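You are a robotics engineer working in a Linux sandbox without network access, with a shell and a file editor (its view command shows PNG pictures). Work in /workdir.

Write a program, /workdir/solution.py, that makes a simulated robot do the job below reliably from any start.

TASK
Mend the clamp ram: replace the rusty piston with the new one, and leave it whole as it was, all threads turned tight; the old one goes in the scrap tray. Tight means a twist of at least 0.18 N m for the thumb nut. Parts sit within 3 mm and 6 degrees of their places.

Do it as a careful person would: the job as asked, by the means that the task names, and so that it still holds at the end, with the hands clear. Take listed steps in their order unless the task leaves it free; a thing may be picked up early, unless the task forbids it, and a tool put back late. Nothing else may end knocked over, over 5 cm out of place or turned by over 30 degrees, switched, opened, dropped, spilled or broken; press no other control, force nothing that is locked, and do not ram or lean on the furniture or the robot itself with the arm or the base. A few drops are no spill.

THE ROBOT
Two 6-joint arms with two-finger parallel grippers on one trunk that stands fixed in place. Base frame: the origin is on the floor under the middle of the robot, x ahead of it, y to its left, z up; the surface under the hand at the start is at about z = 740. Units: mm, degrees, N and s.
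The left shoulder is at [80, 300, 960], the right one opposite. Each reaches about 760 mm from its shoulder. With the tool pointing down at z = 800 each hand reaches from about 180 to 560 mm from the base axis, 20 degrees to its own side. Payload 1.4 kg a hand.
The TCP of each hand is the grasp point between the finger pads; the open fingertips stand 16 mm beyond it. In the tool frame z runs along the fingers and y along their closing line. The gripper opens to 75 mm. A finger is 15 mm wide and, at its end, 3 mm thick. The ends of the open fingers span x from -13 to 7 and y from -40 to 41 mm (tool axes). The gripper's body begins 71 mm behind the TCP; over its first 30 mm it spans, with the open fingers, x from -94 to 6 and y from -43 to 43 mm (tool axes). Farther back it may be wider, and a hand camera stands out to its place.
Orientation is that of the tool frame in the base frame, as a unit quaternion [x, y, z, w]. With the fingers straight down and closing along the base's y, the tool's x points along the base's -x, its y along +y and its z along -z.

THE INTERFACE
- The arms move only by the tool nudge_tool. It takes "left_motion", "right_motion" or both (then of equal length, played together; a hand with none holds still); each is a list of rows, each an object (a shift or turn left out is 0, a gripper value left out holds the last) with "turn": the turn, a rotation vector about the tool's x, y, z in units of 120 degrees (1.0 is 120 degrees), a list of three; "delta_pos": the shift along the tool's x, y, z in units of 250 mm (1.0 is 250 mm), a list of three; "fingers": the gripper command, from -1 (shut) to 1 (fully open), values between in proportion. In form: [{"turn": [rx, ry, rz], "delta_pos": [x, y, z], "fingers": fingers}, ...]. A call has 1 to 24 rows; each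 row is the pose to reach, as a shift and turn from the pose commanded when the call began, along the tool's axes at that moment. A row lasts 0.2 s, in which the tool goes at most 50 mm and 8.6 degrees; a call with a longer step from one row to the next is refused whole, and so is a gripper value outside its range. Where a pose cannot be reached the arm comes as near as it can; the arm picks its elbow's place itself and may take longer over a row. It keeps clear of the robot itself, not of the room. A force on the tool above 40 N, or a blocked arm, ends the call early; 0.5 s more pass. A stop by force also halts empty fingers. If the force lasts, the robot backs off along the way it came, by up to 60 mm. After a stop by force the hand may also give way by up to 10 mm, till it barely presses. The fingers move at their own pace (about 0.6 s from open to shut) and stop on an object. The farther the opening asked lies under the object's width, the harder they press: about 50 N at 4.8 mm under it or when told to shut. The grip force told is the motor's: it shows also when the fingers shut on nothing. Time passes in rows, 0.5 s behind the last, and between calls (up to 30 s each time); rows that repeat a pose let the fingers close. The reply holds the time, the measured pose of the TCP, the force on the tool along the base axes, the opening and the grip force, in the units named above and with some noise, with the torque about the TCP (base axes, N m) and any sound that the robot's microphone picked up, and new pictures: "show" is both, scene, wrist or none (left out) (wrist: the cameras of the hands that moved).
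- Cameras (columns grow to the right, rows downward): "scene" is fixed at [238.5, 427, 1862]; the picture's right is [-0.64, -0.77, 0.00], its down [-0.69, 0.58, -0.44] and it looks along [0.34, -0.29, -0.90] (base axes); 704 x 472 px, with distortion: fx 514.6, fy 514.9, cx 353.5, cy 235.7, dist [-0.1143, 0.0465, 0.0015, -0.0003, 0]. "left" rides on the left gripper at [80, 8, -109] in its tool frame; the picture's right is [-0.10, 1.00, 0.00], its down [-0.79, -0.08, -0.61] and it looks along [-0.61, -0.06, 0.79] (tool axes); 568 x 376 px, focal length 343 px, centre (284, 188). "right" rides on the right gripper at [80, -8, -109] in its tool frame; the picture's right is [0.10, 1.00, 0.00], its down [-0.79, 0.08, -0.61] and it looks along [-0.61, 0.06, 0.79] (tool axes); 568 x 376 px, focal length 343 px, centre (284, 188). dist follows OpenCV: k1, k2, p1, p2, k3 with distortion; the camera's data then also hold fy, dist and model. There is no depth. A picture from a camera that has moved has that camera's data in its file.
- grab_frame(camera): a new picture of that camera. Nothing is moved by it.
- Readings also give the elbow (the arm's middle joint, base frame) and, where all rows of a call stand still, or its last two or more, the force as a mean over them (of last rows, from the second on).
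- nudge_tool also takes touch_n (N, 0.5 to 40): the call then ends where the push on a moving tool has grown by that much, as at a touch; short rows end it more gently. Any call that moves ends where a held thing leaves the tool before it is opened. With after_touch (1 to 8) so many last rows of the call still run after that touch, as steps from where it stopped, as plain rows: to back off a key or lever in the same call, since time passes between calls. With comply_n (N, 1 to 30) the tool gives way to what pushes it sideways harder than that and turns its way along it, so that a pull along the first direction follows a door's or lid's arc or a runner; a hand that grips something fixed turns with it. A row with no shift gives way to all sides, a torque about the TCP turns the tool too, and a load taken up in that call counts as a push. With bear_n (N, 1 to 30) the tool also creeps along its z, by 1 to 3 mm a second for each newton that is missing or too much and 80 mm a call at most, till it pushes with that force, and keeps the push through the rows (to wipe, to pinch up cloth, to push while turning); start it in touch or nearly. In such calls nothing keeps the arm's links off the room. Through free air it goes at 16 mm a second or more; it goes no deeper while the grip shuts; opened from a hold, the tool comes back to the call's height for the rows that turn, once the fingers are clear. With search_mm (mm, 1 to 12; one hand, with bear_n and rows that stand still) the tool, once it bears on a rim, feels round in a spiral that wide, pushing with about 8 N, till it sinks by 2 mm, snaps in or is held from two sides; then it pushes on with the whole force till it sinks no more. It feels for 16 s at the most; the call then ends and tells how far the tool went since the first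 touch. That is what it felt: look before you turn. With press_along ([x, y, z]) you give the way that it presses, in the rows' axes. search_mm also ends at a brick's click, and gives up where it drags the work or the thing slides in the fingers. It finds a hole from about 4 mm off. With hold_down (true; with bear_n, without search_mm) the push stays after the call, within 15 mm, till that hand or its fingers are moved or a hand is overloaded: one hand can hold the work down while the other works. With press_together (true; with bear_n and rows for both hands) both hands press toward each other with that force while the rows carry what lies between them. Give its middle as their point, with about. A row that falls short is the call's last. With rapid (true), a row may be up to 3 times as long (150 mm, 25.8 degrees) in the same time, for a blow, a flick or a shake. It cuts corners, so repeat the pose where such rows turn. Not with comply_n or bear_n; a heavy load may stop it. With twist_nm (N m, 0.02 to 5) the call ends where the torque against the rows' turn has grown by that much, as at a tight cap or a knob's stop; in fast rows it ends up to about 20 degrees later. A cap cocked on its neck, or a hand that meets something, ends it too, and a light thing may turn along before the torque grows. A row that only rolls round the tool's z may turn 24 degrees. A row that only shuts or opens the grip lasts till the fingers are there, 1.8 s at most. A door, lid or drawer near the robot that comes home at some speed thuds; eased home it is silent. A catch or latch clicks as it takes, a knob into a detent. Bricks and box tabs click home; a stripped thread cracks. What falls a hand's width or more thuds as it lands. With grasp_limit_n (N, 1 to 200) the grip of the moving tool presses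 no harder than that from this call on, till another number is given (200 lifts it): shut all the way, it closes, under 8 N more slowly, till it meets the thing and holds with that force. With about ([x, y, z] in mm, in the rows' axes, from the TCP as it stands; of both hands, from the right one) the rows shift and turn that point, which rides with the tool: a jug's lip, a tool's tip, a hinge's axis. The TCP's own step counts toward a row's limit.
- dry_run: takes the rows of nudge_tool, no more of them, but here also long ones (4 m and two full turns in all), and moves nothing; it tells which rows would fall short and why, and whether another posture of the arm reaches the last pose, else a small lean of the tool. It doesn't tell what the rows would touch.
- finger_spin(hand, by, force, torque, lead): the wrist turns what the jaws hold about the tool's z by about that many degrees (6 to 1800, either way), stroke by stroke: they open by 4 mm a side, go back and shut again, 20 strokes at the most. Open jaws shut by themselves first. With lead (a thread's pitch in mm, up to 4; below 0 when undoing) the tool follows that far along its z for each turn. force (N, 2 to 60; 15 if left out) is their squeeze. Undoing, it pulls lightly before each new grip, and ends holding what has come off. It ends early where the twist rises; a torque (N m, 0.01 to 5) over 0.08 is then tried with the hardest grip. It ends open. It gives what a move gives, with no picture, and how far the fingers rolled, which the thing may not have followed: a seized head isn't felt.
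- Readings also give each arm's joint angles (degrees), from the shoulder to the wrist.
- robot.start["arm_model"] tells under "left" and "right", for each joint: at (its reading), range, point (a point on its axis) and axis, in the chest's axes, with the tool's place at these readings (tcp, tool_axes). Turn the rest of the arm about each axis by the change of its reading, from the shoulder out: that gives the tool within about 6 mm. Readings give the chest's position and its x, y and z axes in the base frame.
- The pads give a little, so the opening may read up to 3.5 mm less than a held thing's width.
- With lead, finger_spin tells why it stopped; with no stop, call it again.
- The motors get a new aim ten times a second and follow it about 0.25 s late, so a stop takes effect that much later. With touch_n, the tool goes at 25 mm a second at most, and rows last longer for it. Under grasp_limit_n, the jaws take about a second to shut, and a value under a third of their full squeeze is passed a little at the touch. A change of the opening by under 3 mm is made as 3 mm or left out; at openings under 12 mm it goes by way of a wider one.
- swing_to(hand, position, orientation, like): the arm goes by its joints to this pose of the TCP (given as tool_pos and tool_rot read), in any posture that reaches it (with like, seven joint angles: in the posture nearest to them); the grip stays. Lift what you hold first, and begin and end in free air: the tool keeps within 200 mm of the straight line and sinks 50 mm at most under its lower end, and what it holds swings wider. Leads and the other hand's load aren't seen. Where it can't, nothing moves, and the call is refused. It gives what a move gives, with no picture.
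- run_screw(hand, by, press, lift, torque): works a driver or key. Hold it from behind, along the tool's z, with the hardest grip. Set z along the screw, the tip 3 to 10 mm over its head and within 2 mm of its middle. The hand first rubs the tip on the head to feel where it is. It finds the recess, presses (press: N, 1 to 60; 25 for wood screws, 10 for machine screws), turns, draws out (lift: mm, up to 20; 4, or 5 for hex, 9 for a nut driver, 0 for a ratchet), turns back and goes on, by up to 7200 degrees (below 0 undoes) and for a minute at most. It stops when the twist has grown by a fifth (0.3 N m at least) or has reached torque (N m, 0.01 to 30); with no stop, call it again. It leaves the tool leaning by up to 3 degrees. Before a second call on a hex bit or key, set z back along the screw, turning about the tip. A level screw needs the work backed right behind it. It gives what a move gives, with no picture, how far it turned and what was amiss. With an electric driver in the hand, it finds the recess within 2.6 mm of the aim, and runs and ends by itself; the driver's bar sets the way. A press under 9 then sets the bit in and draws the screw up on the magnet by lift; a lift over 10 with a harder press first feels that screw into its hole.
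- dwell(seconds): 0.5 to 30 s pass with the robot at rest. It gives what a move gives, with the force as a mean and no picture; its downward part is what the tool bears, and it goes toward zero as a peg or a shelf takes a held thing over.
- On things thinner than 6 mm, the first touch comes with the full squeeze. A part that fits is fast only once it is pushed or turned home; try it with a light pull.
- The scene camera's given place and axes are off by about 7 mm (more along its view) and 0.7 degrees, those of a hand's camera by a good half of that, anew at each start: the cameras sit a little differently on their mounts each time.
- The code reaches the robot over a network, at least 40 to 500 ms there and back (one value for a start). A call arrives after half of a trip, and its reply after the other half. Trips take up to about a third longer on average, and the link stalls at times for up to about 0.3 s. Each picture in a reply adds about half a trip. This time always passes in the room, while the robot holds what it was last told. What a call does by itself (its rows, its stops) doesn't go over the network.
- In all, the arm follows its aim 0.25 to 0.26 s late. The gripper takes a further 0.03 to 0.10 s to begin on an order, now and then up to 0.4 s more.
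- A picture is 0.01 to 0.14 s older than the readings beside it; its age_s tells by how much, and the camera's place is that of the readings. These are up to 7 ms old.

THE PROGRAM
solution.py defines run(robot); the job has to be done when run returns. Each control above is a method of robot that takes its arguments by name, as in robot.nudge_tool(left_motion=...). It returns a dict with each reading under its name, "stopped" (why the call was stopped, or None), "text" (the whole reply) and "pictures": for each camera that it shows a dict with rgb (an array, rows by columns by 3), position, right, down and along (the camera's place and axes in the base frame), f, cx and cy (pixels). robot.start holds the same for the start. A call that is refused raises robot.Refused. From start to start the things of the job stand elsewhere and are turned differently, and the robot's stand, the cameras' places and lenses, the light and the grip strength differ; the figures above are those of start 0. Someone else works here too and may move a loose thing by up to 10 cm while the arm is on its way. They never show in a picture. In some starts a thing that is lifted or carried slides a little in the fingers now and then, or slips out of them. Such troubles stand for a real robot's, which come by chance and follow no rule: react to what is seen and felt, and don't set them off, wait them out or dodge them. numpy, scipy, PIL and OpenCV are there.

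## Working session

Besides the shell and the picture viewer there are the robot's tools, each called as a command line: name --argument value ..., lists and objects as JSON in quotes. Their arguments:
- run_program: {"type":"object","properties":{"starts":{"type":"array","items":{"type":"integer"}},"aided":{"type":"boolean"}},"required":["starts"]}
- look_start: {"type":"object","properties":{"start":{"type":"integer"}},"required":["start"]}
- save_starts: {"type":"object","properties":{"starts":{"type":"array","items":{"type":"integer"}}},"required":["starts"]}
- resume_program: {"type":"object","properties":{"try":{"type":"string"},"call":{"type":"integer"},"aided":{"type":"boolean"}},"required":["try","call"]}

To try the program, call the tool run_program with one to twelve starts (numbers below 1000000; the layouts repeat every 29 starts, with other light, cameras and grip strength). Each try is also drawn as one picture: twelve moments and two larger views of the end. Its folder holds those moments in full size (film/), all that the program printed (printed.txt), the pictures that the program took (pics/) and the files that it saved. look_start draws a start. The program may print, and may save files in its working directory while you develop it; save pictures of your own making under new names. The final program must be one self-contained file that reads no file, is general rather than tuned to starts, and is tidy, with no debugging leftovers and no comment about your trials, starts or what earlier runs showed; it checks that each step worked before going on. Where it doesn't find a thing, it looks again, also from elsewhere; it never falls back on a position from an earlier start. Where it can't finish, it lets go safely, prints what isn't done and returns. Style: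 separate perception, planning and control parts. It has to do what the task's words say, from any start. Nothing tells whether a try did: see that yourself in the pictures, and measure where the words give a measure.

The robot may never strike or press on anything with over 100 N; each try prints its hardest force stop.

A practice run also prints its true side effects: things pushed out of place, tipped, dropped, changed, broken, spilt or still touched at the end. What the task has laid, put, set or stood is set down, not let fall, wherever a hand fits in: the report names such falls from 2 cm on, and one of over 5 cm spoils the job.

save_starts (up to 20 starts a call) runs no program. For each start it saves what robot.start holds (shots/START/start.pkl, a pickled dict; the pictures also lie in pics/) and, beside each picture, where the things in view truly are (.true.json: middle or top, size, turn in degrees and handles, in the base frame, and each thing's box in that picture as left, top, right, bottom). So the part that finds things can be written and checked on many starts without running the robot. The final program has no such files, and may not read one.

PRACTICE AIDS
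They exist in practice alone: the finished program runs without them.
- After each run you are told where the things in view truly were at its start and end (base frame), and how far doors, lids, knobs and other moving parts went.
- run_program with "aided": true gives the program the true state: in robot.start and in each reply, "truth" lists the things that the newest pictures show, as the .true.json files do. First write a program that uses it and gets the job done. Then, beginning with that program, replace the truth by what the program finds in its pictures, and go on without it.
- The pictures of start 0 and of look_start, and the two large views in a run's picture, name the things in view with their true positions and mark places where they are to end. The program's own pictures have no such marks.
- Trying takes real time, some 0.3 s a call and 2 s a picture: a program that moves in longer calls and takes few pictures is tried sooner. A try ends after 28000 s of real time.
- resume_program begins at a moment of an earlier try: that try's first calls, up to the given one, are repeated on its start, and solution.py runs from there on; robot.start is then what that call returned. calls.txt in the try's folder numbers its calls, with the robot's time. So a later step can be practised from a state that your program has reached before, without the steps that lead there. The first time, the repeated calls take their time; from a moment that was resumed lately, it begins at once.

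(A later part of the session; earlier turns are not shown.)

run_program --starts '[161,206,211,212,213,214,215,216,217,218,219,220]'

```text
start 161: the program ran to its end; ended at 1028 s after 526 calls; force stops 0; side effects: none; picture: runs/048_start161/film.png
truly, at the start (base frame, mm): new piston middle [466.0, 274.0, 816.0], turned -130.0 degrees; ram head middle [485.0, 110.0, 852.0], turned -90.0 degrees; rubber pad middle [485.0, 110.0, 908.0], turned -90.0 degrees; thumb nut middle [485.0, 155.0, 871.0], turned -90.0 degrees; thumb nut middle [485.0, 65.0, 871.0], turned -90.0 degrees; rusty piston middle [485.0, 110.0, 846.0], turned -90.0 degrees; ram scrap top [535.0, -190.0, 756.0], turned -90.0 degrees; scrap tray middle [535.0, -190.0, 767.0], turned -90.0 degrees; ram barrel middle [485.0, 110.0, 815.0], turned -90.0 degrees; ram kit board middle [555.0, 110.0, 752.0], turned -90.0 degrees
truly, at the end (base frame, mm): new piston middle [486.0, 110.0, 846.0], turned -160.0 degrees; ram head middle [485.0, 111.0, 852.0], turned -91.0 degrees; rubber pad middle [485.0, 110.0, 908.0], turned -105.0 degrees; thumb nut middle [486.0, 155.0, 872.0], turned 152.0 degrees; thumb nut middle [485.0, 65.0, 871.0], turned 64.0 degrees; rusty piston middle [548.0, -186.0, 820.0], turned -120.0 degrees; ram scrap top [535.0, -190.0, 756.0], turned -90.0 degrees; ram barrel middle [485.0, 110.0, 815.0], turned -90.0 degrees; scrap tray middle [535.0, -190.0, 767.0], turned -90.0 degrees; ram kit board middle [555.0, 110.0, 752.0], turned -90.0 degrees
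The ram is mended.

start 206: the program ran to its end; ended at 1118 s after 532 calls; force stops 0; side effects: none; picture: runs/048_start206/film.png
truly, at the start (base frame, mm): new piston middle [464.0, 341.0, 816.0], turned 48.0 degrees; ram head middle [435.0, 110.0, 852.0], turned -90.0 degrees; rubber pad middle [435.0, 110.0, 908.0], turned -90.0 degrees; thumb nut middle [435.0, 155.0, 871.0], turned -90.0 degrees; thumb nut middle [435.0, 65.0, 871.0], turned -90.0 degrees; rusty piston middle [435.0, 110.0, 846.0], turned -90.0 degrees; ram scrap top [485.0, -190.0, 756.0], turned -90.0 degrees; scrap tray middle [485.0, -190.0, 767.0], turned -90.0 degrees; ram barrel middle [435.0, 110.0, 815.0], turned -90.0 degrees; ram kit board middle [505.0, 110.0, 752.0], turned -90.0 degrees; ram leaflet middle [793.0, 430.0, 873.0], turned -88.0 degrees
truly, at the end (base frame, mm): new piston middle [435.0, 109.0, 846.0], turned 7.0 degrees; ram head middle [435.0, 110.0, 852.0], turned -91.0 degrees; rubber pad middle [435.0, 110.0, 908.0], turned -104.0 degrees; thumb nut middle [435.0, 155.0, 872.0], turned -179.0 degrees; thumb nut middle [435.0, 65.0, 871.0], turned -87.0 degrees; rusty piston middle [489.0, -187.0, 820.0], turned -120.0 degrees; ram scrap top [485.0, -190.0, 756.0], turned -90.0 degrees; scrap tray middle [485.0, -190.0, 767.0], turned -90.0 degrees; ram barrel middle [435.0, 110.0, 815.0], turned -90.0 degrees; ram kit board middle [505.0, 110.0, 752.0], turned -90.0 degrees
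Setback: the ram head is not where it was
The ram is mended.

start 211: the program ran to its end; ended at 1184 s after 569 calls; force stops 0; side effects: none; picture: runs/048_start211/film.png
truly, at the start (base frame, mm): new piston middle [529.0, 94.0, 816.0], turned 23.0 degrees; ram head middle [435.0, 160.0, 852.0], turned -90.0 degrees; rubber pad middle [435.0, 160.0, 908.0], turned -90.0 degrees; thumb nut middle [435.0, 205.0, 871.0], turned -90.0 degrees; thumb nut middle [435.0, 115.0, 871.0], turned -90.0 degrees; rusty piston middle [435.0, 160.0, 846.0], turned -90.0 degrees; ram scrap top [485.0, -140.0, 756.0], turned -90.0 degrees; ram barrel middle [435.0, 160.0, 815.0], turned -90.0 degrees; scrap tray middle [485.0, -140.0, 767.0], turned -90.0 degrees; ram kit board middle [505.0, 160.0, 752.0], turned -90.0 degrees; ram leaflet middle [802.0, 487.0, 873.0], turned -94.0 degrees
truly, at the end (base frame, mm): new piston middle [436.0, 160.0, 846.0], turned 38.0 degrees; ram head middle [435.0, 161.0, 852.0], turned -90.0 degrees; rubber pad middle [436.0, 161.0, 908.0], turned -179.0 degrees; thumb nut middle [435.0, 205.0, 872.0], turned 91.0 degrees; thumb nut middle [435.0, 115.0, 871.0], turned 3.0 degrees; rusty piston middle [482.0, -139.0, 820.0], turned -150.0 degrees; ram scrap top [485.0, -140.0, 756.0], turned -90.0 degrees; ram barrel middle [435.0, 160.0, 815.0], turned -90.0 degrees; ram kit board middle [505.0, 160.0, 752.0], turned -90.0 degrees; scrap tray middle [485.0, -140.0, 767.0], turned -90.0 degrees
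The ram is mended.

start 212: the program ran to its end; ended at 1078 s after 542 calls; force stops 0; side effects: none; picture: runs/048_start212/film.png
truly, at the start (base frame, mm): new piston middle [634.0, 366.0, 816.0], turned -108.0 degrees; ram head middle [485.0, 160.0, 852.0], turned -90.0 degrees; rubber pad middle [485.0, 160.0, 908.0], turned -90.0 degrees; thumb nut middle [485.0, 205.0, 871.0], turned -90.0 degrees; thumb nut middle [485.0, 115.0, 871.0], turned -90.0 degrees; rusty piston middle [485.0, 160.0, 846.0], turned -90.0 degrees; ram scrap top [535.0, -140.0, 756.0], turned -90.0 degrees; ram barrel middle [485.0, 160.0, 815.0], turned -90.0 degrees; scrap tray middle [535.0, -140.0, 767.0], turned -90.0 degrees; ram kit board middle [555.0, 160.0, 752.0], turned -90.0 degrees
truly, at the end (base frame, mm): new piston middle [485.0, 160.0, 846.0], turned -124.0 degrees; ram head middle [485.0, 161.0, 853.0], turned -91.0 degrees; rubber pad middle [485.0, 160.0, 909.0], turned -89.0 degrees; thumb nut middle [485.0, 205.0, 872.0], turned -166.0 degrees; thumb nut middle [485.0, 115.0, 871.0], turned 94.0 degrees; rusty piston middle [541.0, -132.0, 820.0], turned -119.0 degrees; ram scrap top [536.0, -140.0, 756.0], turned -90.0 degrees; ram barrel middle [485.0, 160.0, 815.0], turned -90.0 degrees; scrap tray middle [536.0, -140.0, 767.0], turned -90.0 degrees; ram kit board middle [555.0, 160.0, 752.0], turned -90.0 degrees
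The ram is mended.

start 213: the program ran to its end; ended at 1150 s after 534 calls; force stops 0; side effects: none; picture: runs/048_start213/film.png
truly, at the start (base frame, mm): new piston middle [567.0, 155.0, 816.0], turned 2.0 degrees; ram head middle [435.0, 110.0, 852.0], turned -90.0 degrees; rubber pad middle [435.0, 110.0, 908.0], turned -90.0 degrees; thumb nut middle [435.0, 155.0, 871.0], turned -90.0 degrees; thumb nut middle [435.0, 65.0, 871.0], turned -90.0 degrees; rusty piston middle [435.0, 110.0, 846.0], turned -90.0 degrees; ram scrap top [485.0, -190.0, 756.0], turned -90.0 degrees; scrap tray middle [485.0, -190.0, 767.0], turned -90.0 degrees; ram barrel middle [435.0, 110.0, 815.0], turned -90.0 degrees; ram kit board middle [505.0, 110.0, 752.0], turned -90.0 degrees; ram leaflet middle [795.0, 369.0, 873.0], turned -96.0 degrees
truly, at the end (base frame, mm): new piston middle [435.0, 109.0, 846.0], turned -2.0 degrees; ram head middle [435.0, 110.0, 852.0], turned -91.0 degrees; rubber pad middle [435.0, 109.0, 908.0], turned -90.0 degrees; thumb nut middle [435.0, 155.0, 872.0], turned -177.0 degrees; thumb nut middle [435.0, 65.0, 871.0], turned 5.0 degrees; rusty piston middle [489.0, -188.0, 820.0], turned -120.0 degrees; ram scrap top [485.0, -190.0, 756.0], turned -90.0 degrees; scrap tray middle [485.0, -190.0, 767.0], turned -90.0 degrees; ram barrel middle [435.0, 110.0, 815.0], turned -90.0 degrees; ram kit board middle [505.0, 110.0, 752.0], turned -90.0 degrees
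Setback: the ram head is not where it was
The ram is mended.

start 214: the program ran to its end; ended at 1344 s after 546 calls; force stops 0; side effects: none; picture: runs/048_start214/film.png
truly, at the start (base frame, mm): new piston middle [329.0, 282.0, 816.0], turned -12.0 degrees; ram head middle [385.0, 160.0, 852.0], turned -90.0 degrees; rubber pad middle [385.0, 160.0, 908.0], turned -90.0 degrees; thumb nut middle [385.0, 205.0, 871.0], turned -90.0 degrees; thumb nut middle [385.0, 115.0, 871.0], turned -90.0 degrees; rusty piston middle [385.0, 160.0, 846.0], turned -90.0 degrees; ram scrap top [435.0, -140.0, 756.0], turned -90.0 degrees; ram barrel middle [385.0, 160.0, 815.0], turned -90.0 degrees; ram kit board middle [455.0, 160.0, 752.0], turned -90.0 degrees; scrap tray middle [435.0, -140.0, 767.0], turned -90.0 degrees; ram leaflet middle [749.0, 458.0, 873.0], turned -95.0 degrees
truly, at the end (base frame, mm): new piston middle [385.0, 160.0, 846.0], turned -43.0 degrees; ram head middle [385.0, 160.0, 852.0], turned -90.0 degrees; rubber pad middle [385.0, 160.0, 908.0], turned -120.0 degrees; thumb nut middle [385.0, 205.0, 871.0], turned 49.0 degrees; thumb nut middle [385.0, 115.0, 871.0], turned 70.0 degrees; rusty piston middle [434.0, -140.0, 820.0], turned -106.0 degrees; ram scrap top [435.0, -140.0, 756.0], turned -90.0 degrees; ram barrel middle [385.0, 160.0, 815.0], turned -90.0 degrees; ram kit board middle [455.0, 160.0, 752.0], turned -90.0 degrees; scrap tray middle [435.0, -140.0, 767.0], turned -90.0 degrees
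The ram is mended.

start 215: the program ran to its end; ended at 1137 s after 506 calls; force stops 0; side effects: none; picture: runs/048_start215/film.png
truly, at the start (base frame, mm): new piston middle [537.0, 231.0, 816.0], turned 134.0 degrees; ram head middle [385.0, 110.0, 852.0], turned -90.0 degrees; rubber pad middle [385.0, 110.0, 908.0], turned -90.0 degrees; thumb nut middle [385.0, 155.0, 871.0], turned -90.0 degrees; thumb nut middle [385.0, 65.0, 871.0], turned -90.0 degrees; rusty piston middle [385.0, 110.0, 846.0], turned -90.0 degrees; ram scrap top [435.0, -190.0, 756.0], turned -90.0 degrees; scrap tray middle [435.0, -190.0, 767.0], turned -90.0 degrees; ram barrel middle [385.0, 110.0, 815.0], turned -90.0 degrees; ram kit board middle [455.0, 110.0, 752.0], turned -90.0 degrees; ram leaflet middle [746.0, 418.0, 873.0], turned -93.0 degrees
truly, at the end (base frame, mm): new piston middle [386.0, 109.0, 846.0], turned 120.0 degrees; ram head middle [386.0, 110.0, 853.0], turned -90.0 degrees; rubber pad middle [386.0, 109.0, 908.0], turned -92.0 degrees; thumb nut middle [386.0, 155.0, 872.0], turned 143.0 degrees; thumb nut middle [385.0, 65.0, 871.0], turned -61.0 degrees; rusty piston middle [437.0, -187.0, 820.0], turned -120.0 degrees; ram scrap top [435.0, -190.0, 756.0], turned -90.0 degrees; scrap tray middle [435.0, -190.0, 767.0], turned -90.0 degrees; ram barrel middle [385.0, 110.0, 815.0], turned -90.0 degrees; ram kit board middle [455.0, 110.0, 752.0], turned -90.0 degrees
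The ram is mended.

start 216: the program ran to its end; ended at 1065 s after 554 calls; force stops 0; side effects: none; picture: runs/048_start216/film.png
truly, at the start (base frame, mm): new piston middle [501.0, 199.0, 816.0], turned -4.0 degrees; ram head middle [435.0, 10.0, 852.0], turned -90.0 degrees; rubber pad middle [435.0, 10.0, 908.0], turned -90.0 degrees; thumb nut middle [435.0, 55.0, 871.0], turned -90.0 degrees; thumb nut middle [435.0, -35.0, 871.0], turned -90.0 degrees; ram scrap top [485.0, -290.0, 756.0], turned -90.0 degrees; scrap tray middle [485.0, -290.0, 767.0], turned -90.0 degrees; ram barrel middle [435.0, 10.0, 815.0], turned -90.0 degrees; ram kit board middle [505.0, 10.0, 752.0], turned -90.0 degrees; ram leaflet middle [782.0, 291.0, 873.0], turned -89.0 degrees
truly, at the end (base frame, mm): new piston middle [435.0, 9.0, 846.0], turned -22.0 degrees; ram head middle [435.0, 9.0, 853.0], turned -91.0 degrees; rubber pad middle [435.0, 9.0, 908.0], turned -180.0 degrees; thumb nut middle [436.0, 55.0, 872.0], turned -31.0 degrees; thumb nut middle [435.0, -35.0, 871.0], turned -173.0 degrees; rusty piston middle [481.0, -289.0, 820.0], turned -135.0 degrees; ram scrap top [485.0, -290.0, 756.0], turned -90.0 degrees; scrap tray middle [485.0, -290.0, 767.0], turned -90.0 degrees
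Setback: the rubber pad has slid in the fingers
The ram is mended.

start 217: the program ran to its end; ended at 1224 s after 580 calls; force stops 0; side effects: none; picture: runs/048_start217/film.png
truly, at the start (base frame, mm): new piston middle [501.0, 216.0, 816.0], turned -117.0 degrees; ram head middle [435.0, 60.0, 852.0], turned -90.0 degrees; rubber pad middle [435.0, 60.0, 908.0], turned -90.0 degrees; thumb nut middle [435.0, 105.0, 871.0], turned -90.0 degrees; thumb nut middle [435.0, 15.0, 871.0], turned -90.0 degrees; ram scrap top [485.0, -240.0, 756.0], turned -90.0 degrees; scrap tray middle [485.0, -240.0, 767.0], turned -90.0 degrees; ram barrel middle [435.0, 60.0, 815.0], turned -90.0 degrees; ram kit board middle [505.0, 60.0, 752.0], turned -90.0 degrees; ram leaflet middle [794.0, 377.0, 873.0], turned -87.0 degrees
truly, at the end (base frame, mm): new piston middle [436.0, 60.0, 846.0], turned -132.0 degrees; ram head middle [436.0, 60.0, 852.0], turned -90.0 degrees; rubber pad middle [436.0, 60.0, 908.0], turned -30.0 degrees; thumb nut middle [436.0, 105.0, 872.0], turned 63.0 degrees; thumb nut middle [435.0, 15.0, 871.0], turned -140.0 degrees; rusty piston middle [491.0, -239.0, 820.0], turned -134.0 degrees; ram scrap top [485.0, -240.0, 756.0], turned -90.0 degrees; scrap tray middle [485.0, -240.0, 767.0], turned -90.0 degrees; ram barrel middle [435.0, 60.0, 815.0], turned -90.0 degrees
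The ram is mended.

start 218: the program ran to its end; ended at 1296 s after 575 calls; force stops 0; side effects: none; picture: runs/048_start218/film.png
truly, at the start (base frame, mm): new piston middle [464.0, 206.0, 816.0], turned -41.0 degrees; ram head middle [435.0, 60.0, 852.0], turned -90.0 degrees; rubber pad middle [435.0, 60.0, 908.0], turned -90.0 degrees; thumb nut middle [435.0, 105.0, 871.0], turned -90.0 degrees; thumb nut middle [435.0, 15.0, 871.0], turned -90.0 degrees; ram scrap top [485.0, -240.0, 756.0], turned -90.0 degrees; scrap tray middle [485.0, -240.0, 767.0], turned -90.0 degrees; ram barrel middle [435.0, 60.0, 815.0], turned -90.0 degrees; ram kit board middle [505.0, 60.0, 752.0], turned -90.0 degrees; ram leaflet middle [801.0, 358.0, 873.0], turned -89.0 degrees
truly, at the end (base frame, mm): new piston middle [435.0, 60.0, 846.0], turned -56.0 degrees; ram head middle [436.0, 59.0, 853.0], turned -90.0 degrees; rubber pad middle [435.0, 60.0, 908.0], turned -75.0 degrees; thumb nut middle [435.0, 105.0, 872.0], turned 112.0 degrees; thumb nut middle [435.0, 15.0, 871.0], turned -179.0 degrees; rusty piston middle [487.0, -241.0, 820.0], turned -120.0 degrees; ram scrap top [485.0, -240.0, 756.0], turned -90.0 degrees; scrap tray middle [485.0, -240.0, 767.0], turned -90.0 degrees; ram barrel middle [435.0, 60.0, 815.0], turned -90.0 degrees
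The ram is mended.

start 219: the program ran to its end; ended at 1201 s after 632 calls; force stops 0; side effects: none; picture: runs/048_start219/film.png
truly, at the start (base frame, mm): new piston middle [466.0, 274.0, 816.0], turned -130.0 degrees; ram head middle [485.0, 110.0, 852.0], turned -90.0 degrees; rubber pad middle [485.0, 110.0, 908.0], turned -90.0 degrees; thumb nut middle [485.0, 155.0, 871.0], turned -90.0 degrees; thumb nut middle [485.0, 65.0, 871.0], turned -90.0 degrees; rusty piston middle [485.0, 110.0, 846.0], turned -90.0 degrees; scrap tray middle [535.0, -190.0, 767.0], turned -90.0 degrees; ram barrel middle [485.0, 110.0, 815.0], turned -90.0 degrees; ram kit board middle [555.0, 110.0, 752.0], turned -90.0 degrees
truly, at the end (base frame, mm): new piston middle [486.0, 110.0, 846.0], turned -164.0 degrees; ram head middle [486.0, 111.0, 853.0], turned -91.0 degrees; rubber pad middle [486.0, 110.0, 908.0], turned -105.0 degrees; thumb nut middle [486.0, 155.0, 872.0], turned 20.0 degrees; thumb nut middle [485.0, 65.0, 871.0], turned -51.0 degrees; rusty piston middle [542.0, -187.0, 820.0], turned -120.0 degrees; ram scrap top [535.0, -190.0, 756.0], turned -90.0 degrees; ram barrel middle [485.0, 110.0, 815.0], turned -90.0 degrees; scrap tray middle [535.0, -190.0, 767.0], turned -90.0 degrees; ram kit board middle [555.0, 110.0, 752.0], turned -90.0 degrees
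Setback: the new piston is not seen in its place
The ram is mended.

start 220: the program ran to its end; ended at 1226 s after 546 calls; force stops 0; side effects: none; picture: runs/048_start220/film.png
truly, at the start (base frame, mm): new piston middle [634.0, 455.0, 816.0], turned -37.0 degrees; ram head middle [485.0, 160.0, 852.0], turned -90.0 degrees; rubber pad middle [485.0, 160.0, 908.0], turned -90.0 degrees; thumb nut middle [485.0, 205.0, 871.0], turned -90.0 degrees; thumb nut middle [485.0, 115.0, 871.0], turned -90.0 degrees; rusty piston middle [485.0, 160.0, 846.0], turned -90.0 degrees; ram barrel middle [485.0, 160.0, 815.0], turned -90.0 degrees; scrap tray middle [535.0, -140.0, 767.0], turned -90.0 degrees; ram kit board middle [555.0, 160.0, 752.0], turned -90.0 degrees
truly, at the end (base frame, mm): new piston middle [486.0, 160.0, 846.0], turned -70.0 degrees; ram head middle [485.0, 160.0, 852.0], turned -91.0 degrees; rubber pad middle [486.0, 160.0, 908.0], turned -89.0 degrees; thumb nut middle [486.0, 205.0, 872.0], turned 42.0 degrees; thumb nut middle [485.0, 115.0, 871.0], turned -50.0 degrees; rusty piston middle [537.0, -145.0, 820.0], turned -119.0 degrees; ram scrap top [535.0, -140.0, 756.0], turned -90.0 degrees; ram barrel middle [485.0, 160.0, 815.0], turned -90.0 degrees; scrap tray middle [535.0, -140.0, 767.0], turned -90.0 degrees; ram kit board middle [555.0, 160.0, 752.0], turned -90.0 degrees
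Setback: the right thumb nut is not where it was
The ram is mended.
```

View /workdir/runs/048_start214/film.png

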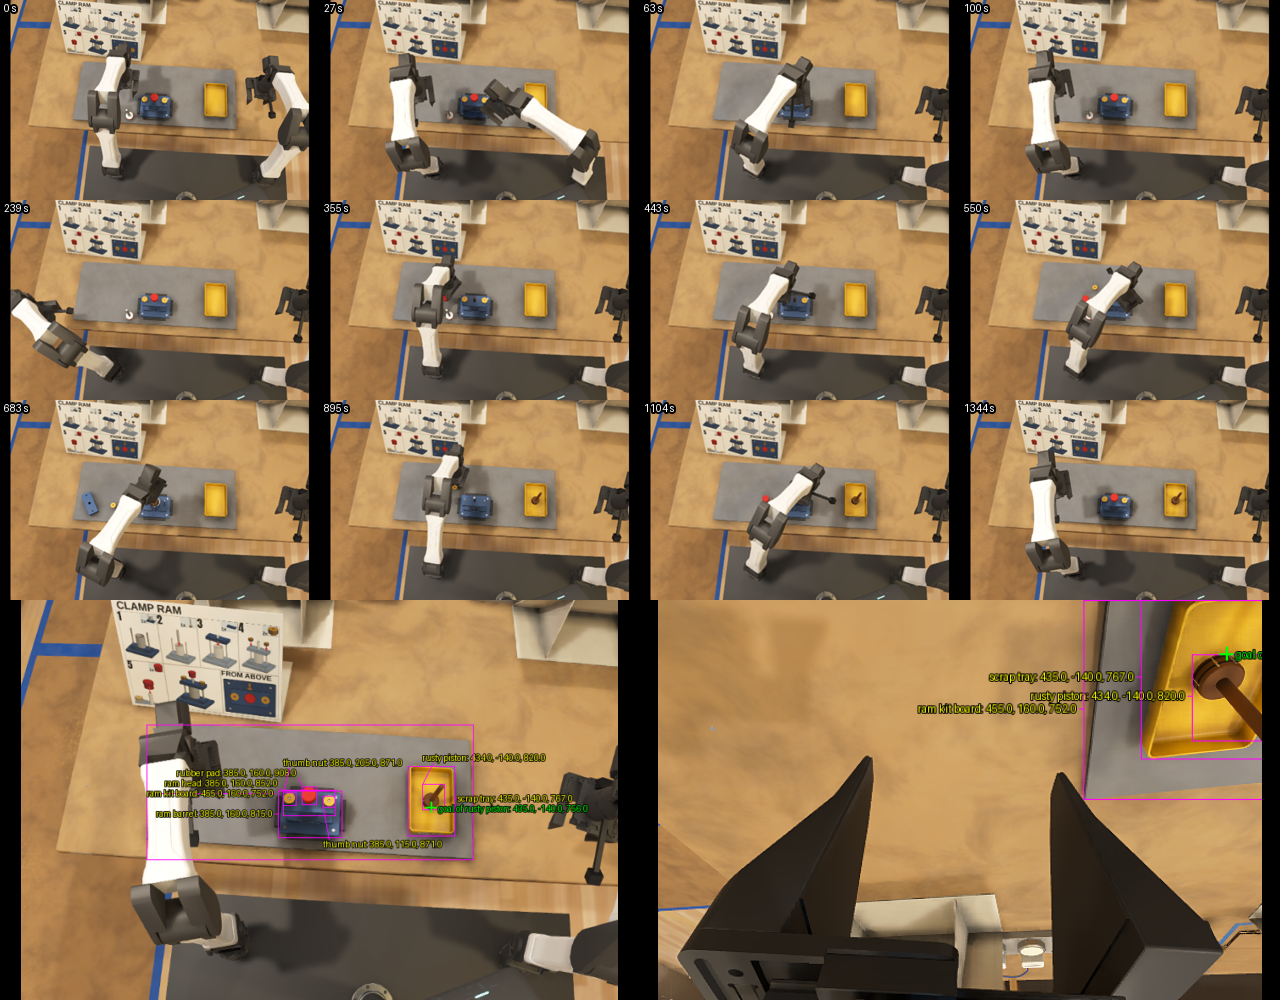

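```bash
cd /workdir; for s in 161 206 211 212 213 214 215 216 217 218 219 220; do echo -n "$s: "; grep -a "^DONE" runs/048_start$s/log.txt | awk '{a=$(NF-1);b=$NF; printf "%d ", (a>b?a:b)}'; echo " MISFIT $(grep -ac MISFIT runs/048_start$s/log.txt) AGAIN $(grep -ac AGAIN runs/048_start$s/log.txt)"; done; sed -n '/DONE find the scrap/,/DONE find the new/p' runs/048_start214/log.txt | grep -a "cand\|option\|sight\|DONE\|pic" | cut -c1-170 | head -70
```

```text
161: 67 82 96 148 278 398 433 495 556 626 765 893 975 1014 1023  MISFIT 0 AGAIN 2
206: 73 88 102 155 286 405 442 502 561 676 807 949 1051 1103 1113  MISFIT 0 AGAIN 0
211: 73 88 134 164 283 401 441 541 610 682 826 1023 1110 1169 1178  MISFIT 2 AGAIN 0
212: 71 87 101 131 252 377 415 480 549 625 758 898 1024 1064 1073  MISFIT 0 AGAIN 0
213: 75 90 115 146 268 388 429 496 566 668 829 976 1090 1134 1145  MISFIT 1 AGAIN 0
214: 77 93 302 362 487 609 651 718 782 872 1018 1146 1286 1329 1339  MISFIT 0 AGAIN 0
215: 78 94 142 174 297 419 461 522 588 664 808 946 1075 1120 1131  MISFIT 0 AGAIN 0
216: 68 82 95 124 244 366 401 451 512 584 709 825 970 1051 1060  MISFIT 0 AGAIN 0
217: 76 92 106 142 277 423 467 533 604 682 833 983 1152 1207 1218  MISFIT 0 AGAIN 1
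218: 78 94 108 170 306 446 487 544 616 703 849 998 1231 1276 1287  MISFIT 0 AGAIN 0
219: 71 86 100 151 274 397 434 496 576 638 774 902 1146 1186 1195  MISFIT 0 AGAIN 1
220: 78 95 111 146 285 407 452 532 607 694 849 1022 1159 1209 1220  MISFIT 0 AGAIN 0
DONE find the scrap tray 83.3 93.2
   sight left [ 1.19  0.11 -1.16 -0.36  0.21 -0.1 ] 
cand 0.11 [-103.  341.    0.]
   option 0.0 [-97.53 325.97  -0.21] 0.04 0.24 41 0.16
   option 0.0 [-94.59 353.88 -11.94] 0.01 0.2 38 0.14
   option 97.0 [-92.69 329.36  21.51] 1.3 0.3 35 0.2
   option 97.0 [-92.29 289.29  20.73] 1.49 0.44 34 0.24
   option 97.0 [-90.92 333.56   9.5 ] 1.37 0.3 36 0.2
   option 97.0 [-90.94 333.5    9.5 ] 1.85 0.29 35 0.2
   option 80.0 [-98.36 367.68  18.7 ] -90.92 0.34 81 0.1
   option 80.0 [-99.89 346.42  18.93] -162.47 0.21 25 0.17
   option 80.0 [-96.24 355.46   6.62] -91.08 0.32 71 0.12
   option 80.0 [-95.48 341.23   6.92] -170.38 0.22 26 0.2
   option 55.0 [-97.81 349.37  15.8 ] -95.37 0.52 80 0.12
   option 55.0 [-86.06 358.27  15.86] -95.3 0.37 74 0.08
   option 55.0 [-96.22 358.67   4.16] -95.28 0.53 84 0.11
   option 55.0 [-113.18  373.24    4.03] -78.82 0.31 53 0.1
cand 0.11 [-61. 149.   0.]
   option 0.0 [-54.92 135.35   0.08] -0.04 0.55 99 0.0
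   option 97.0 [-74.69 153.81  21.33] -164.93 0.19 51 0.1
   option 97.0 [-76.42 145.69  21.32] 80.48 0.41 27 0.0
   option 80.0 [-84.97 152.06  18.57] 16.97 0.2 45 0.23
   option 80.0 [-70.76 147.84  18.53] -36.85 0.29 73 0.23
   option 55.0 [-55.28 151.5   14.83] -72.89 0.19 58 0.18
   option 55.0 [-70.53 132.63  15.09] -36.51 0.36 92 0.4
cand 0.1 [239. 404.   0.]
   option 0.0 [227.41 393.39  -0.39] -0.0 0.39 41 0.01
   option 0.0 [250.63 405.48 -12.22] -0.0 0.46 44 0.04
   option 97.0 [244.69 430.4   22.39] 98.59 0.52 108 0.11
   option 97.0 [238.   416.46  21.24] 93.41 0.39 105 0.08
   option 97.0 [246.28 397.54   9.16] -107.84 0.59 37 0.08
   option 97.0 [261.1  438.41  10.69] 95.52 0.6 124 0.13
   option 80.0 [239.16 411.6   19.57] -105.77 0.51 103 0.1
   option 80.0 [248.46 402.99  19.28] -175.06 0.52 42 0.03
   option 80.0 [253.66 418.78   7.25] -105.58 0.47 91 0.09
   option 80.0 [260.72 412.36   7.34] -173.2 0.53 43 0.03
   option 55.0 [218.35 398.72  14.11] -4.07 0.42 68 0.14
   option 55.0 [218.64 397.27  14.37] -0.8 0.4 69 0.15
   option 55.0 [231.36 409.62   2.79] -4.83 0.45 68 0.15
   option 55.0 [255.69 395.89   3.95] 170.24 0.5 43 0.06
   sight left [-0.51  0.33  0.1   0.02 -0.01  0.1 ] 
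cand 0.2 [278.  83.   0.]
   option 0.0 [278.12  99.63 -12.33] -0.07 0.5 83 0.06
   option 97.0 [275.7   96.13   9.61] 178.86 0.61 99 0.09
   option 97.0 [277.33  96.45   9.41] 141.57 0.31 60 0.21
   option 80.0 [312.16  85.28   8.07] 176.4 0.46 81 0.16
   option 80.0 [292.94  83.26   7.09] 135.59 0.43 62 0.23
   option 55.0 [252.55  72.36   1.76] 128.2 0.61 85 0.02
   option 55.0 [287.74  86.46   3.56] 154.04 0.51 79 0.2
cand 0.13 [ 236. -295.    0.]
   option 0.0 [ 229.38 -249.93   -1.95] 0.0 0.15 8 0.0
   option 0.0 [ 255.04 -315.29  -11.75] 0.0 0.04 4 0.17
   option 97.0 [ 218.36 -277.21   21.3 ] 96.22 0.32 57 0.11
   option 97.0 [ 232.39 -270.74   21.28] 136.13 0.33 16 0.15
   option 97.0 [ 228.79 -291.93    9.64] 96.07 0.32 57 0.11
   option 97.0 [ 244.23 -268.05    9.18] 126.23 0.44 12 0.17
   option 80.0 [ 239.81 -305.91   19.37] 110.95 0.34 29 0.16
   option 80.0 [ 240.22 -261.16   18.08] 104.9 0.87 13 0.16
   option 80.0 [ 250.55 -320.59    7.44] 110.69 0.32 32 0.16
   option 80.0 [ 250.93 -273.72    6.  ] 104.69 0.87 13 0.16
   option 55.0 [ 218.16 -267.86   15.37] -3.71 0.25 31 0.18
   option 55.0 [ 223.98 -255.84   14.72] -128.27 0.2 51 0.1
   option 55.0 [ 235.02 -263.81    2.41] -128.44 0.21 56 0.08
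   option 55.0 [ 234.7  -270.36    2.71] -128.38 0.19 52 0.1
cand 0.09 [ -97. -142.    0.]
   option 0.0 [-107.49 -145.19    0.15] -0.0 0.85 13 0.0
   option 0.0 [-107.66 -153.68  -11.86] 0.0 0.87 13 0.0
   option 97.0 [ -93.14 -130.73   21.59] 12.57 1.0 16 0.0
   option 97.0 [-107.86 -152.7    21.55] -90.95 0.7 14 0.0
   option 97.0 [ -92.08 -144.52    9.44] 7.26 1.0 16 0.0
```

```bash
cd /workdir; sed -n '/DONE find the scrap/,/DONE find the new/p' runs/048_start214/log.txt | grep -av "option [0-9][0-9]\|sag" | cut -c1-150 | grep -av "fit new" | head -90; ls runs/048_start214 runs/048_start214/pics | head -30
```

```text
DONE find the scrap tray 83.3 93.2
CHECKPOINT 13 call 36
[37] 100.2 r nudge 15   p [ -72.8 -533.1  265.1] F [ 1.8 -0.3  0.6] Tz -0.03 w 75.0 0.0  
[38] 102.8 l nudge 9   p [-55.8 214.6 236.4] F [-1.8 -1.4 -1.8] Tz 0.04 w 75.0 0.0  
[39]   fit ram 0.72 329 [0.71 0.71 0.51 0.14 0.1  0.15]
   sight left [ 1.19  0.11 -1.16 -0.36  0.21 -0.1 ] 
cand 0.11 [-103.  341.    0.]
   option 0.0 [-97.53 325.97  -0.21] 0.04 0.24 41 0.16
   option 0.0 [-94.59 353.88 -11.94] 0.01 0.2 38 0.14
cand 0.11 [-61. 149.   0.]
   option 0.0 [-54.92 135.35   0.08] -0.04 0.55 99 0.0
cand 0.1 [239. 404.   0.]
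   option 0.0 [227.41 393.39  -0.39] -0.0 0.39 41 0.01
   option 0.0 [250.63 405.48 -12.22] -0.0 0.46 44 0.04
[40] 136.2 l nudge 12   p [  2.1  81.6 236.5] F [-2.6  1.1 -0.3] Tz 0.04 w 75.0 0.0  
[41]   fit ram 0.71 371 [0.27 0.25 0.4  0.08 0.07 0.09]
   sight left [-0.51  0.33  0.1   0.02 -0.01  0.1 ] 
cand 0.2 [278.  83.   0.]
   option 0.0 [278.12  99.63 -12.33] -0.07 0.5 83 0.06
cand 0.13 [ 236. -295.    0.]
   option 0.0 [ 229.38 -249.93   -1.95] 0.0 0.15 8 0.0
   option 0.0 [ 255.04 -315.29  -11.75] 0.0 0.04 4 0.17
cand 0.09 [ -97. -142.    0.]
   option 0.0 [-107.49 -145.19    0.15] -0.0 0.85 13 0.0
   option 0.0 [-107.66 -153.68  -11.86] 0.0 0.87 13 0.0
[42] 170.3 l nudge 15   p [-38.3 312.8 235.1] F [ 0.4 -0.  -0.3] Tz -0.01 w 75.0 0.0  
cand 0.35 [-160.  473.    0.]
   option 0.0 [-148.93  483.29  -11.76] -0.0 0.09 11 0.47
cand 0.15 [161. 428.   0.]
   option 0.0 [164.92 407.7   -0.15] 0.0 0.13 23 0.04
   option 0.0 [174.63 412.74 -12.21] -0.0 0.14 26 0.04
cand 0.12 [245. 461.   0.]
   option 0.0 [260.58 473.77 -11.87] -0.0 0.49 43 0.06
[44] 204.2 l nudge 14   p [-208.6  424.7  188.8] F [ 2.6  3.7 -0.2] Tz 0.01 w 75.0 0.1  
cand 0.48 [-160.  296.    0.]
   option 0.0 [-162.51  291.34  -11.55] -0.05 0.23 35 0.0
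cand 0.47 [-160.  464.    0.]
   option 0.0 [-161.    449.91  -12.8 ] 0.0 0.29 53 0.48
cand 0.43 [-160.  518.    0.]
   option 0.0 [-161.08  521.57  -12.2 ] -0.0 0.13 23 0.54
[46] 238.8 l nudge 18   p [-121.2  394.   184.4] F [-1.9 -1.   0.3] Tz -0.03 w 75.0 0.0  
cand 0.35 [-160.  419.    0.]
   option 0.0 [-152.08  446.59  -11.73] -0.0 0.07 11 0.39
cand 0.32 [-160.  476.    0.]
   option 0.0 [-136.54  494.43  -11.59] -0.03 0.39 73 0.34
cand 0.22 [-79. 425.   0.]
   option 0.0 [-73.03 413.43  -0.11] -0.0 0.09 15 0.06
   option 0.0 [-87.34 436.65 -11.85] -0.0 0.09 15 0.4
[48] 274.3 l nudge 22   p [-50.4 206.9 260.6] F [2.9 0.6 2.5] Tz 0.0 w 75.0 0.1  
[49] 278.4 r nudge 17   p [ -66.6 -252.3  210.5] F [-2.1 -1.9 -1.8] Tz 0.02 w 75.0 0.0  
[50]   fit ram 0.76 184 [1.39 0.98 1.85 0.27 0.26 0.22]
   sight right [-0.99 -0.74  1.14  0.07  0.16 -0.32] 
cand 0.71 [-58. 101.   0.]
   option 0.0 [-56.14 123.2    0.24] -0.03 0.72 201 0.77
[51] 298.3 r nudge 17   p [ -71.1 -531.7  266.4] F [ 2.2  0.1 -0.3] Tz -0.02 w 75.0 0.1  
[52] 302.1 l nudge 15   p [-134.1  166.2  186.1] F [2.1 0.6 1.4] Tz 0.04 w 75.0 0.0  
[53]   fit ram 0.68 216 [1.09 1.4  0.84 0.26 0.16 0.32]
   sight left [-0.2   1.14 -0.46 -0.29 -0.34  0.11] 
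cand 0.45 [-160.  164.    0.]
   option 0.0 [-156.65  162.97  -11.91] -0.45 0.24 37 0.38
cand 0.37 [-121.   53.    0.]
   option 0.0 [-112.98   52.69  -11.79] -0.0 0.25 29 0.41
cand 0.25 [-64. 128.   0.]
   option 0.0 [-53.81 120.69  -3.16] 0.03 0.9 175 0.9
DONE find the new piston 302.1 298.3
runs/048_start214:
calls.txt
ck_0.pkl
ck_1.pkl
ck_10.pkl
ck_11.pkl
ck_12.pkl
ck_13.pkl
ck_14.pkl
ck_2.pkl
ck_3.pkl
ck_4.pkl
ck_5.pkl
ck_6.pkl
ck_7.pkl
ck_8.pkl
ck_9.pkl
film
film.png
log.pkl
log.txt
pics
pics.pkl
printed.txt
solution.py

runs/048_start214/pics:
000_left.json
000_left.png
000_right.json
```

```bash
cd /workdir/dev; cat ov.py; python3 ov.py 048_start214 1 2 - 39r 41r 50r 53r
```

```text
# ov.py run scale cols crop(x0,y0,x1,y1 or -) n1 n2 ... : overlays (upright)
exec(open('a_geom.py').read()+open('b_model.py').read()+open('c_see.py').read())
import sys,pickle,glob,json
from mont import mont
run=f'../runs/{sys.argv[1]}';sc=float(sys.argv[2]);cols=int(sys.argv[3]);crop=sys.argv[4]
try: P={p['n']:p for p in pickle.load(open(run+'/pics.pkl','rb'))}
except Exception: P={}
files=sorted(f for f in glob.glob(run+'/pics/*.png') if not f.split('/')[-1].startswith('000') and 'scene' not in f)
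ims=[];lab=[]
for a in sys.argv[5:]:
    n=int(a.rstrip('r'));p=P.get(n)
    n=min(P,key=lambda k:abs(k-n));p=P[n];f=files[len(files)-len(P)+sorted(P).index(n)]
    im=cv2.imread(f);d=json.load(open(f[:-3]+'json'));d['rgb']=im[...,::-1];pic=Picture(d)
    im=cv2.resize((255*(im/255)**.75).astype(np.uint8),None,fx=sc,fy=sc,interpolation=cv2.INTER_CUBIC)
    if p and a[-1]!='r':
        if 'mount' in p: pic.hide_hand(p['mount'],p['opening'])
        last={f[0]:f for f in p['fits']}
        for k,(name,bodies,sh,fo) in enumerate(last.values()):
            B=[]
            for so,T in bodies:
                S=[]
                for r,c,h,col,bl in so:
                    s=Solid(r,c,h,(c[2]-h[2],c[2]+h[2]),col,bl);S.append(s)
                B.append((S,T))
            pts=visible_edges(pic,B,[],2.0/sc)[0]
            for u,v in np.round((pic.pixels(pts)+.5)*sc-.5).astype(int):
                if 0<=v<im.shape[0] and 0<=u<im.shape[1]: im[v,u]=[(0,255,0),(255,0,255),(0,255,255),(255,255,0)][k%4]
    if crop!='-':
        x0,y0,x1,y1=[int(int(v)*sc) for v in crop.split(',')];im=im[y0:y1,x0:x1]
    ims.append(im if 'scene' in f else np.ascontiguousarray(im[::-1,::-1]));lab.append(a)
mont(ims,'/tmp/a.png',cols,1.0,lab)
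```

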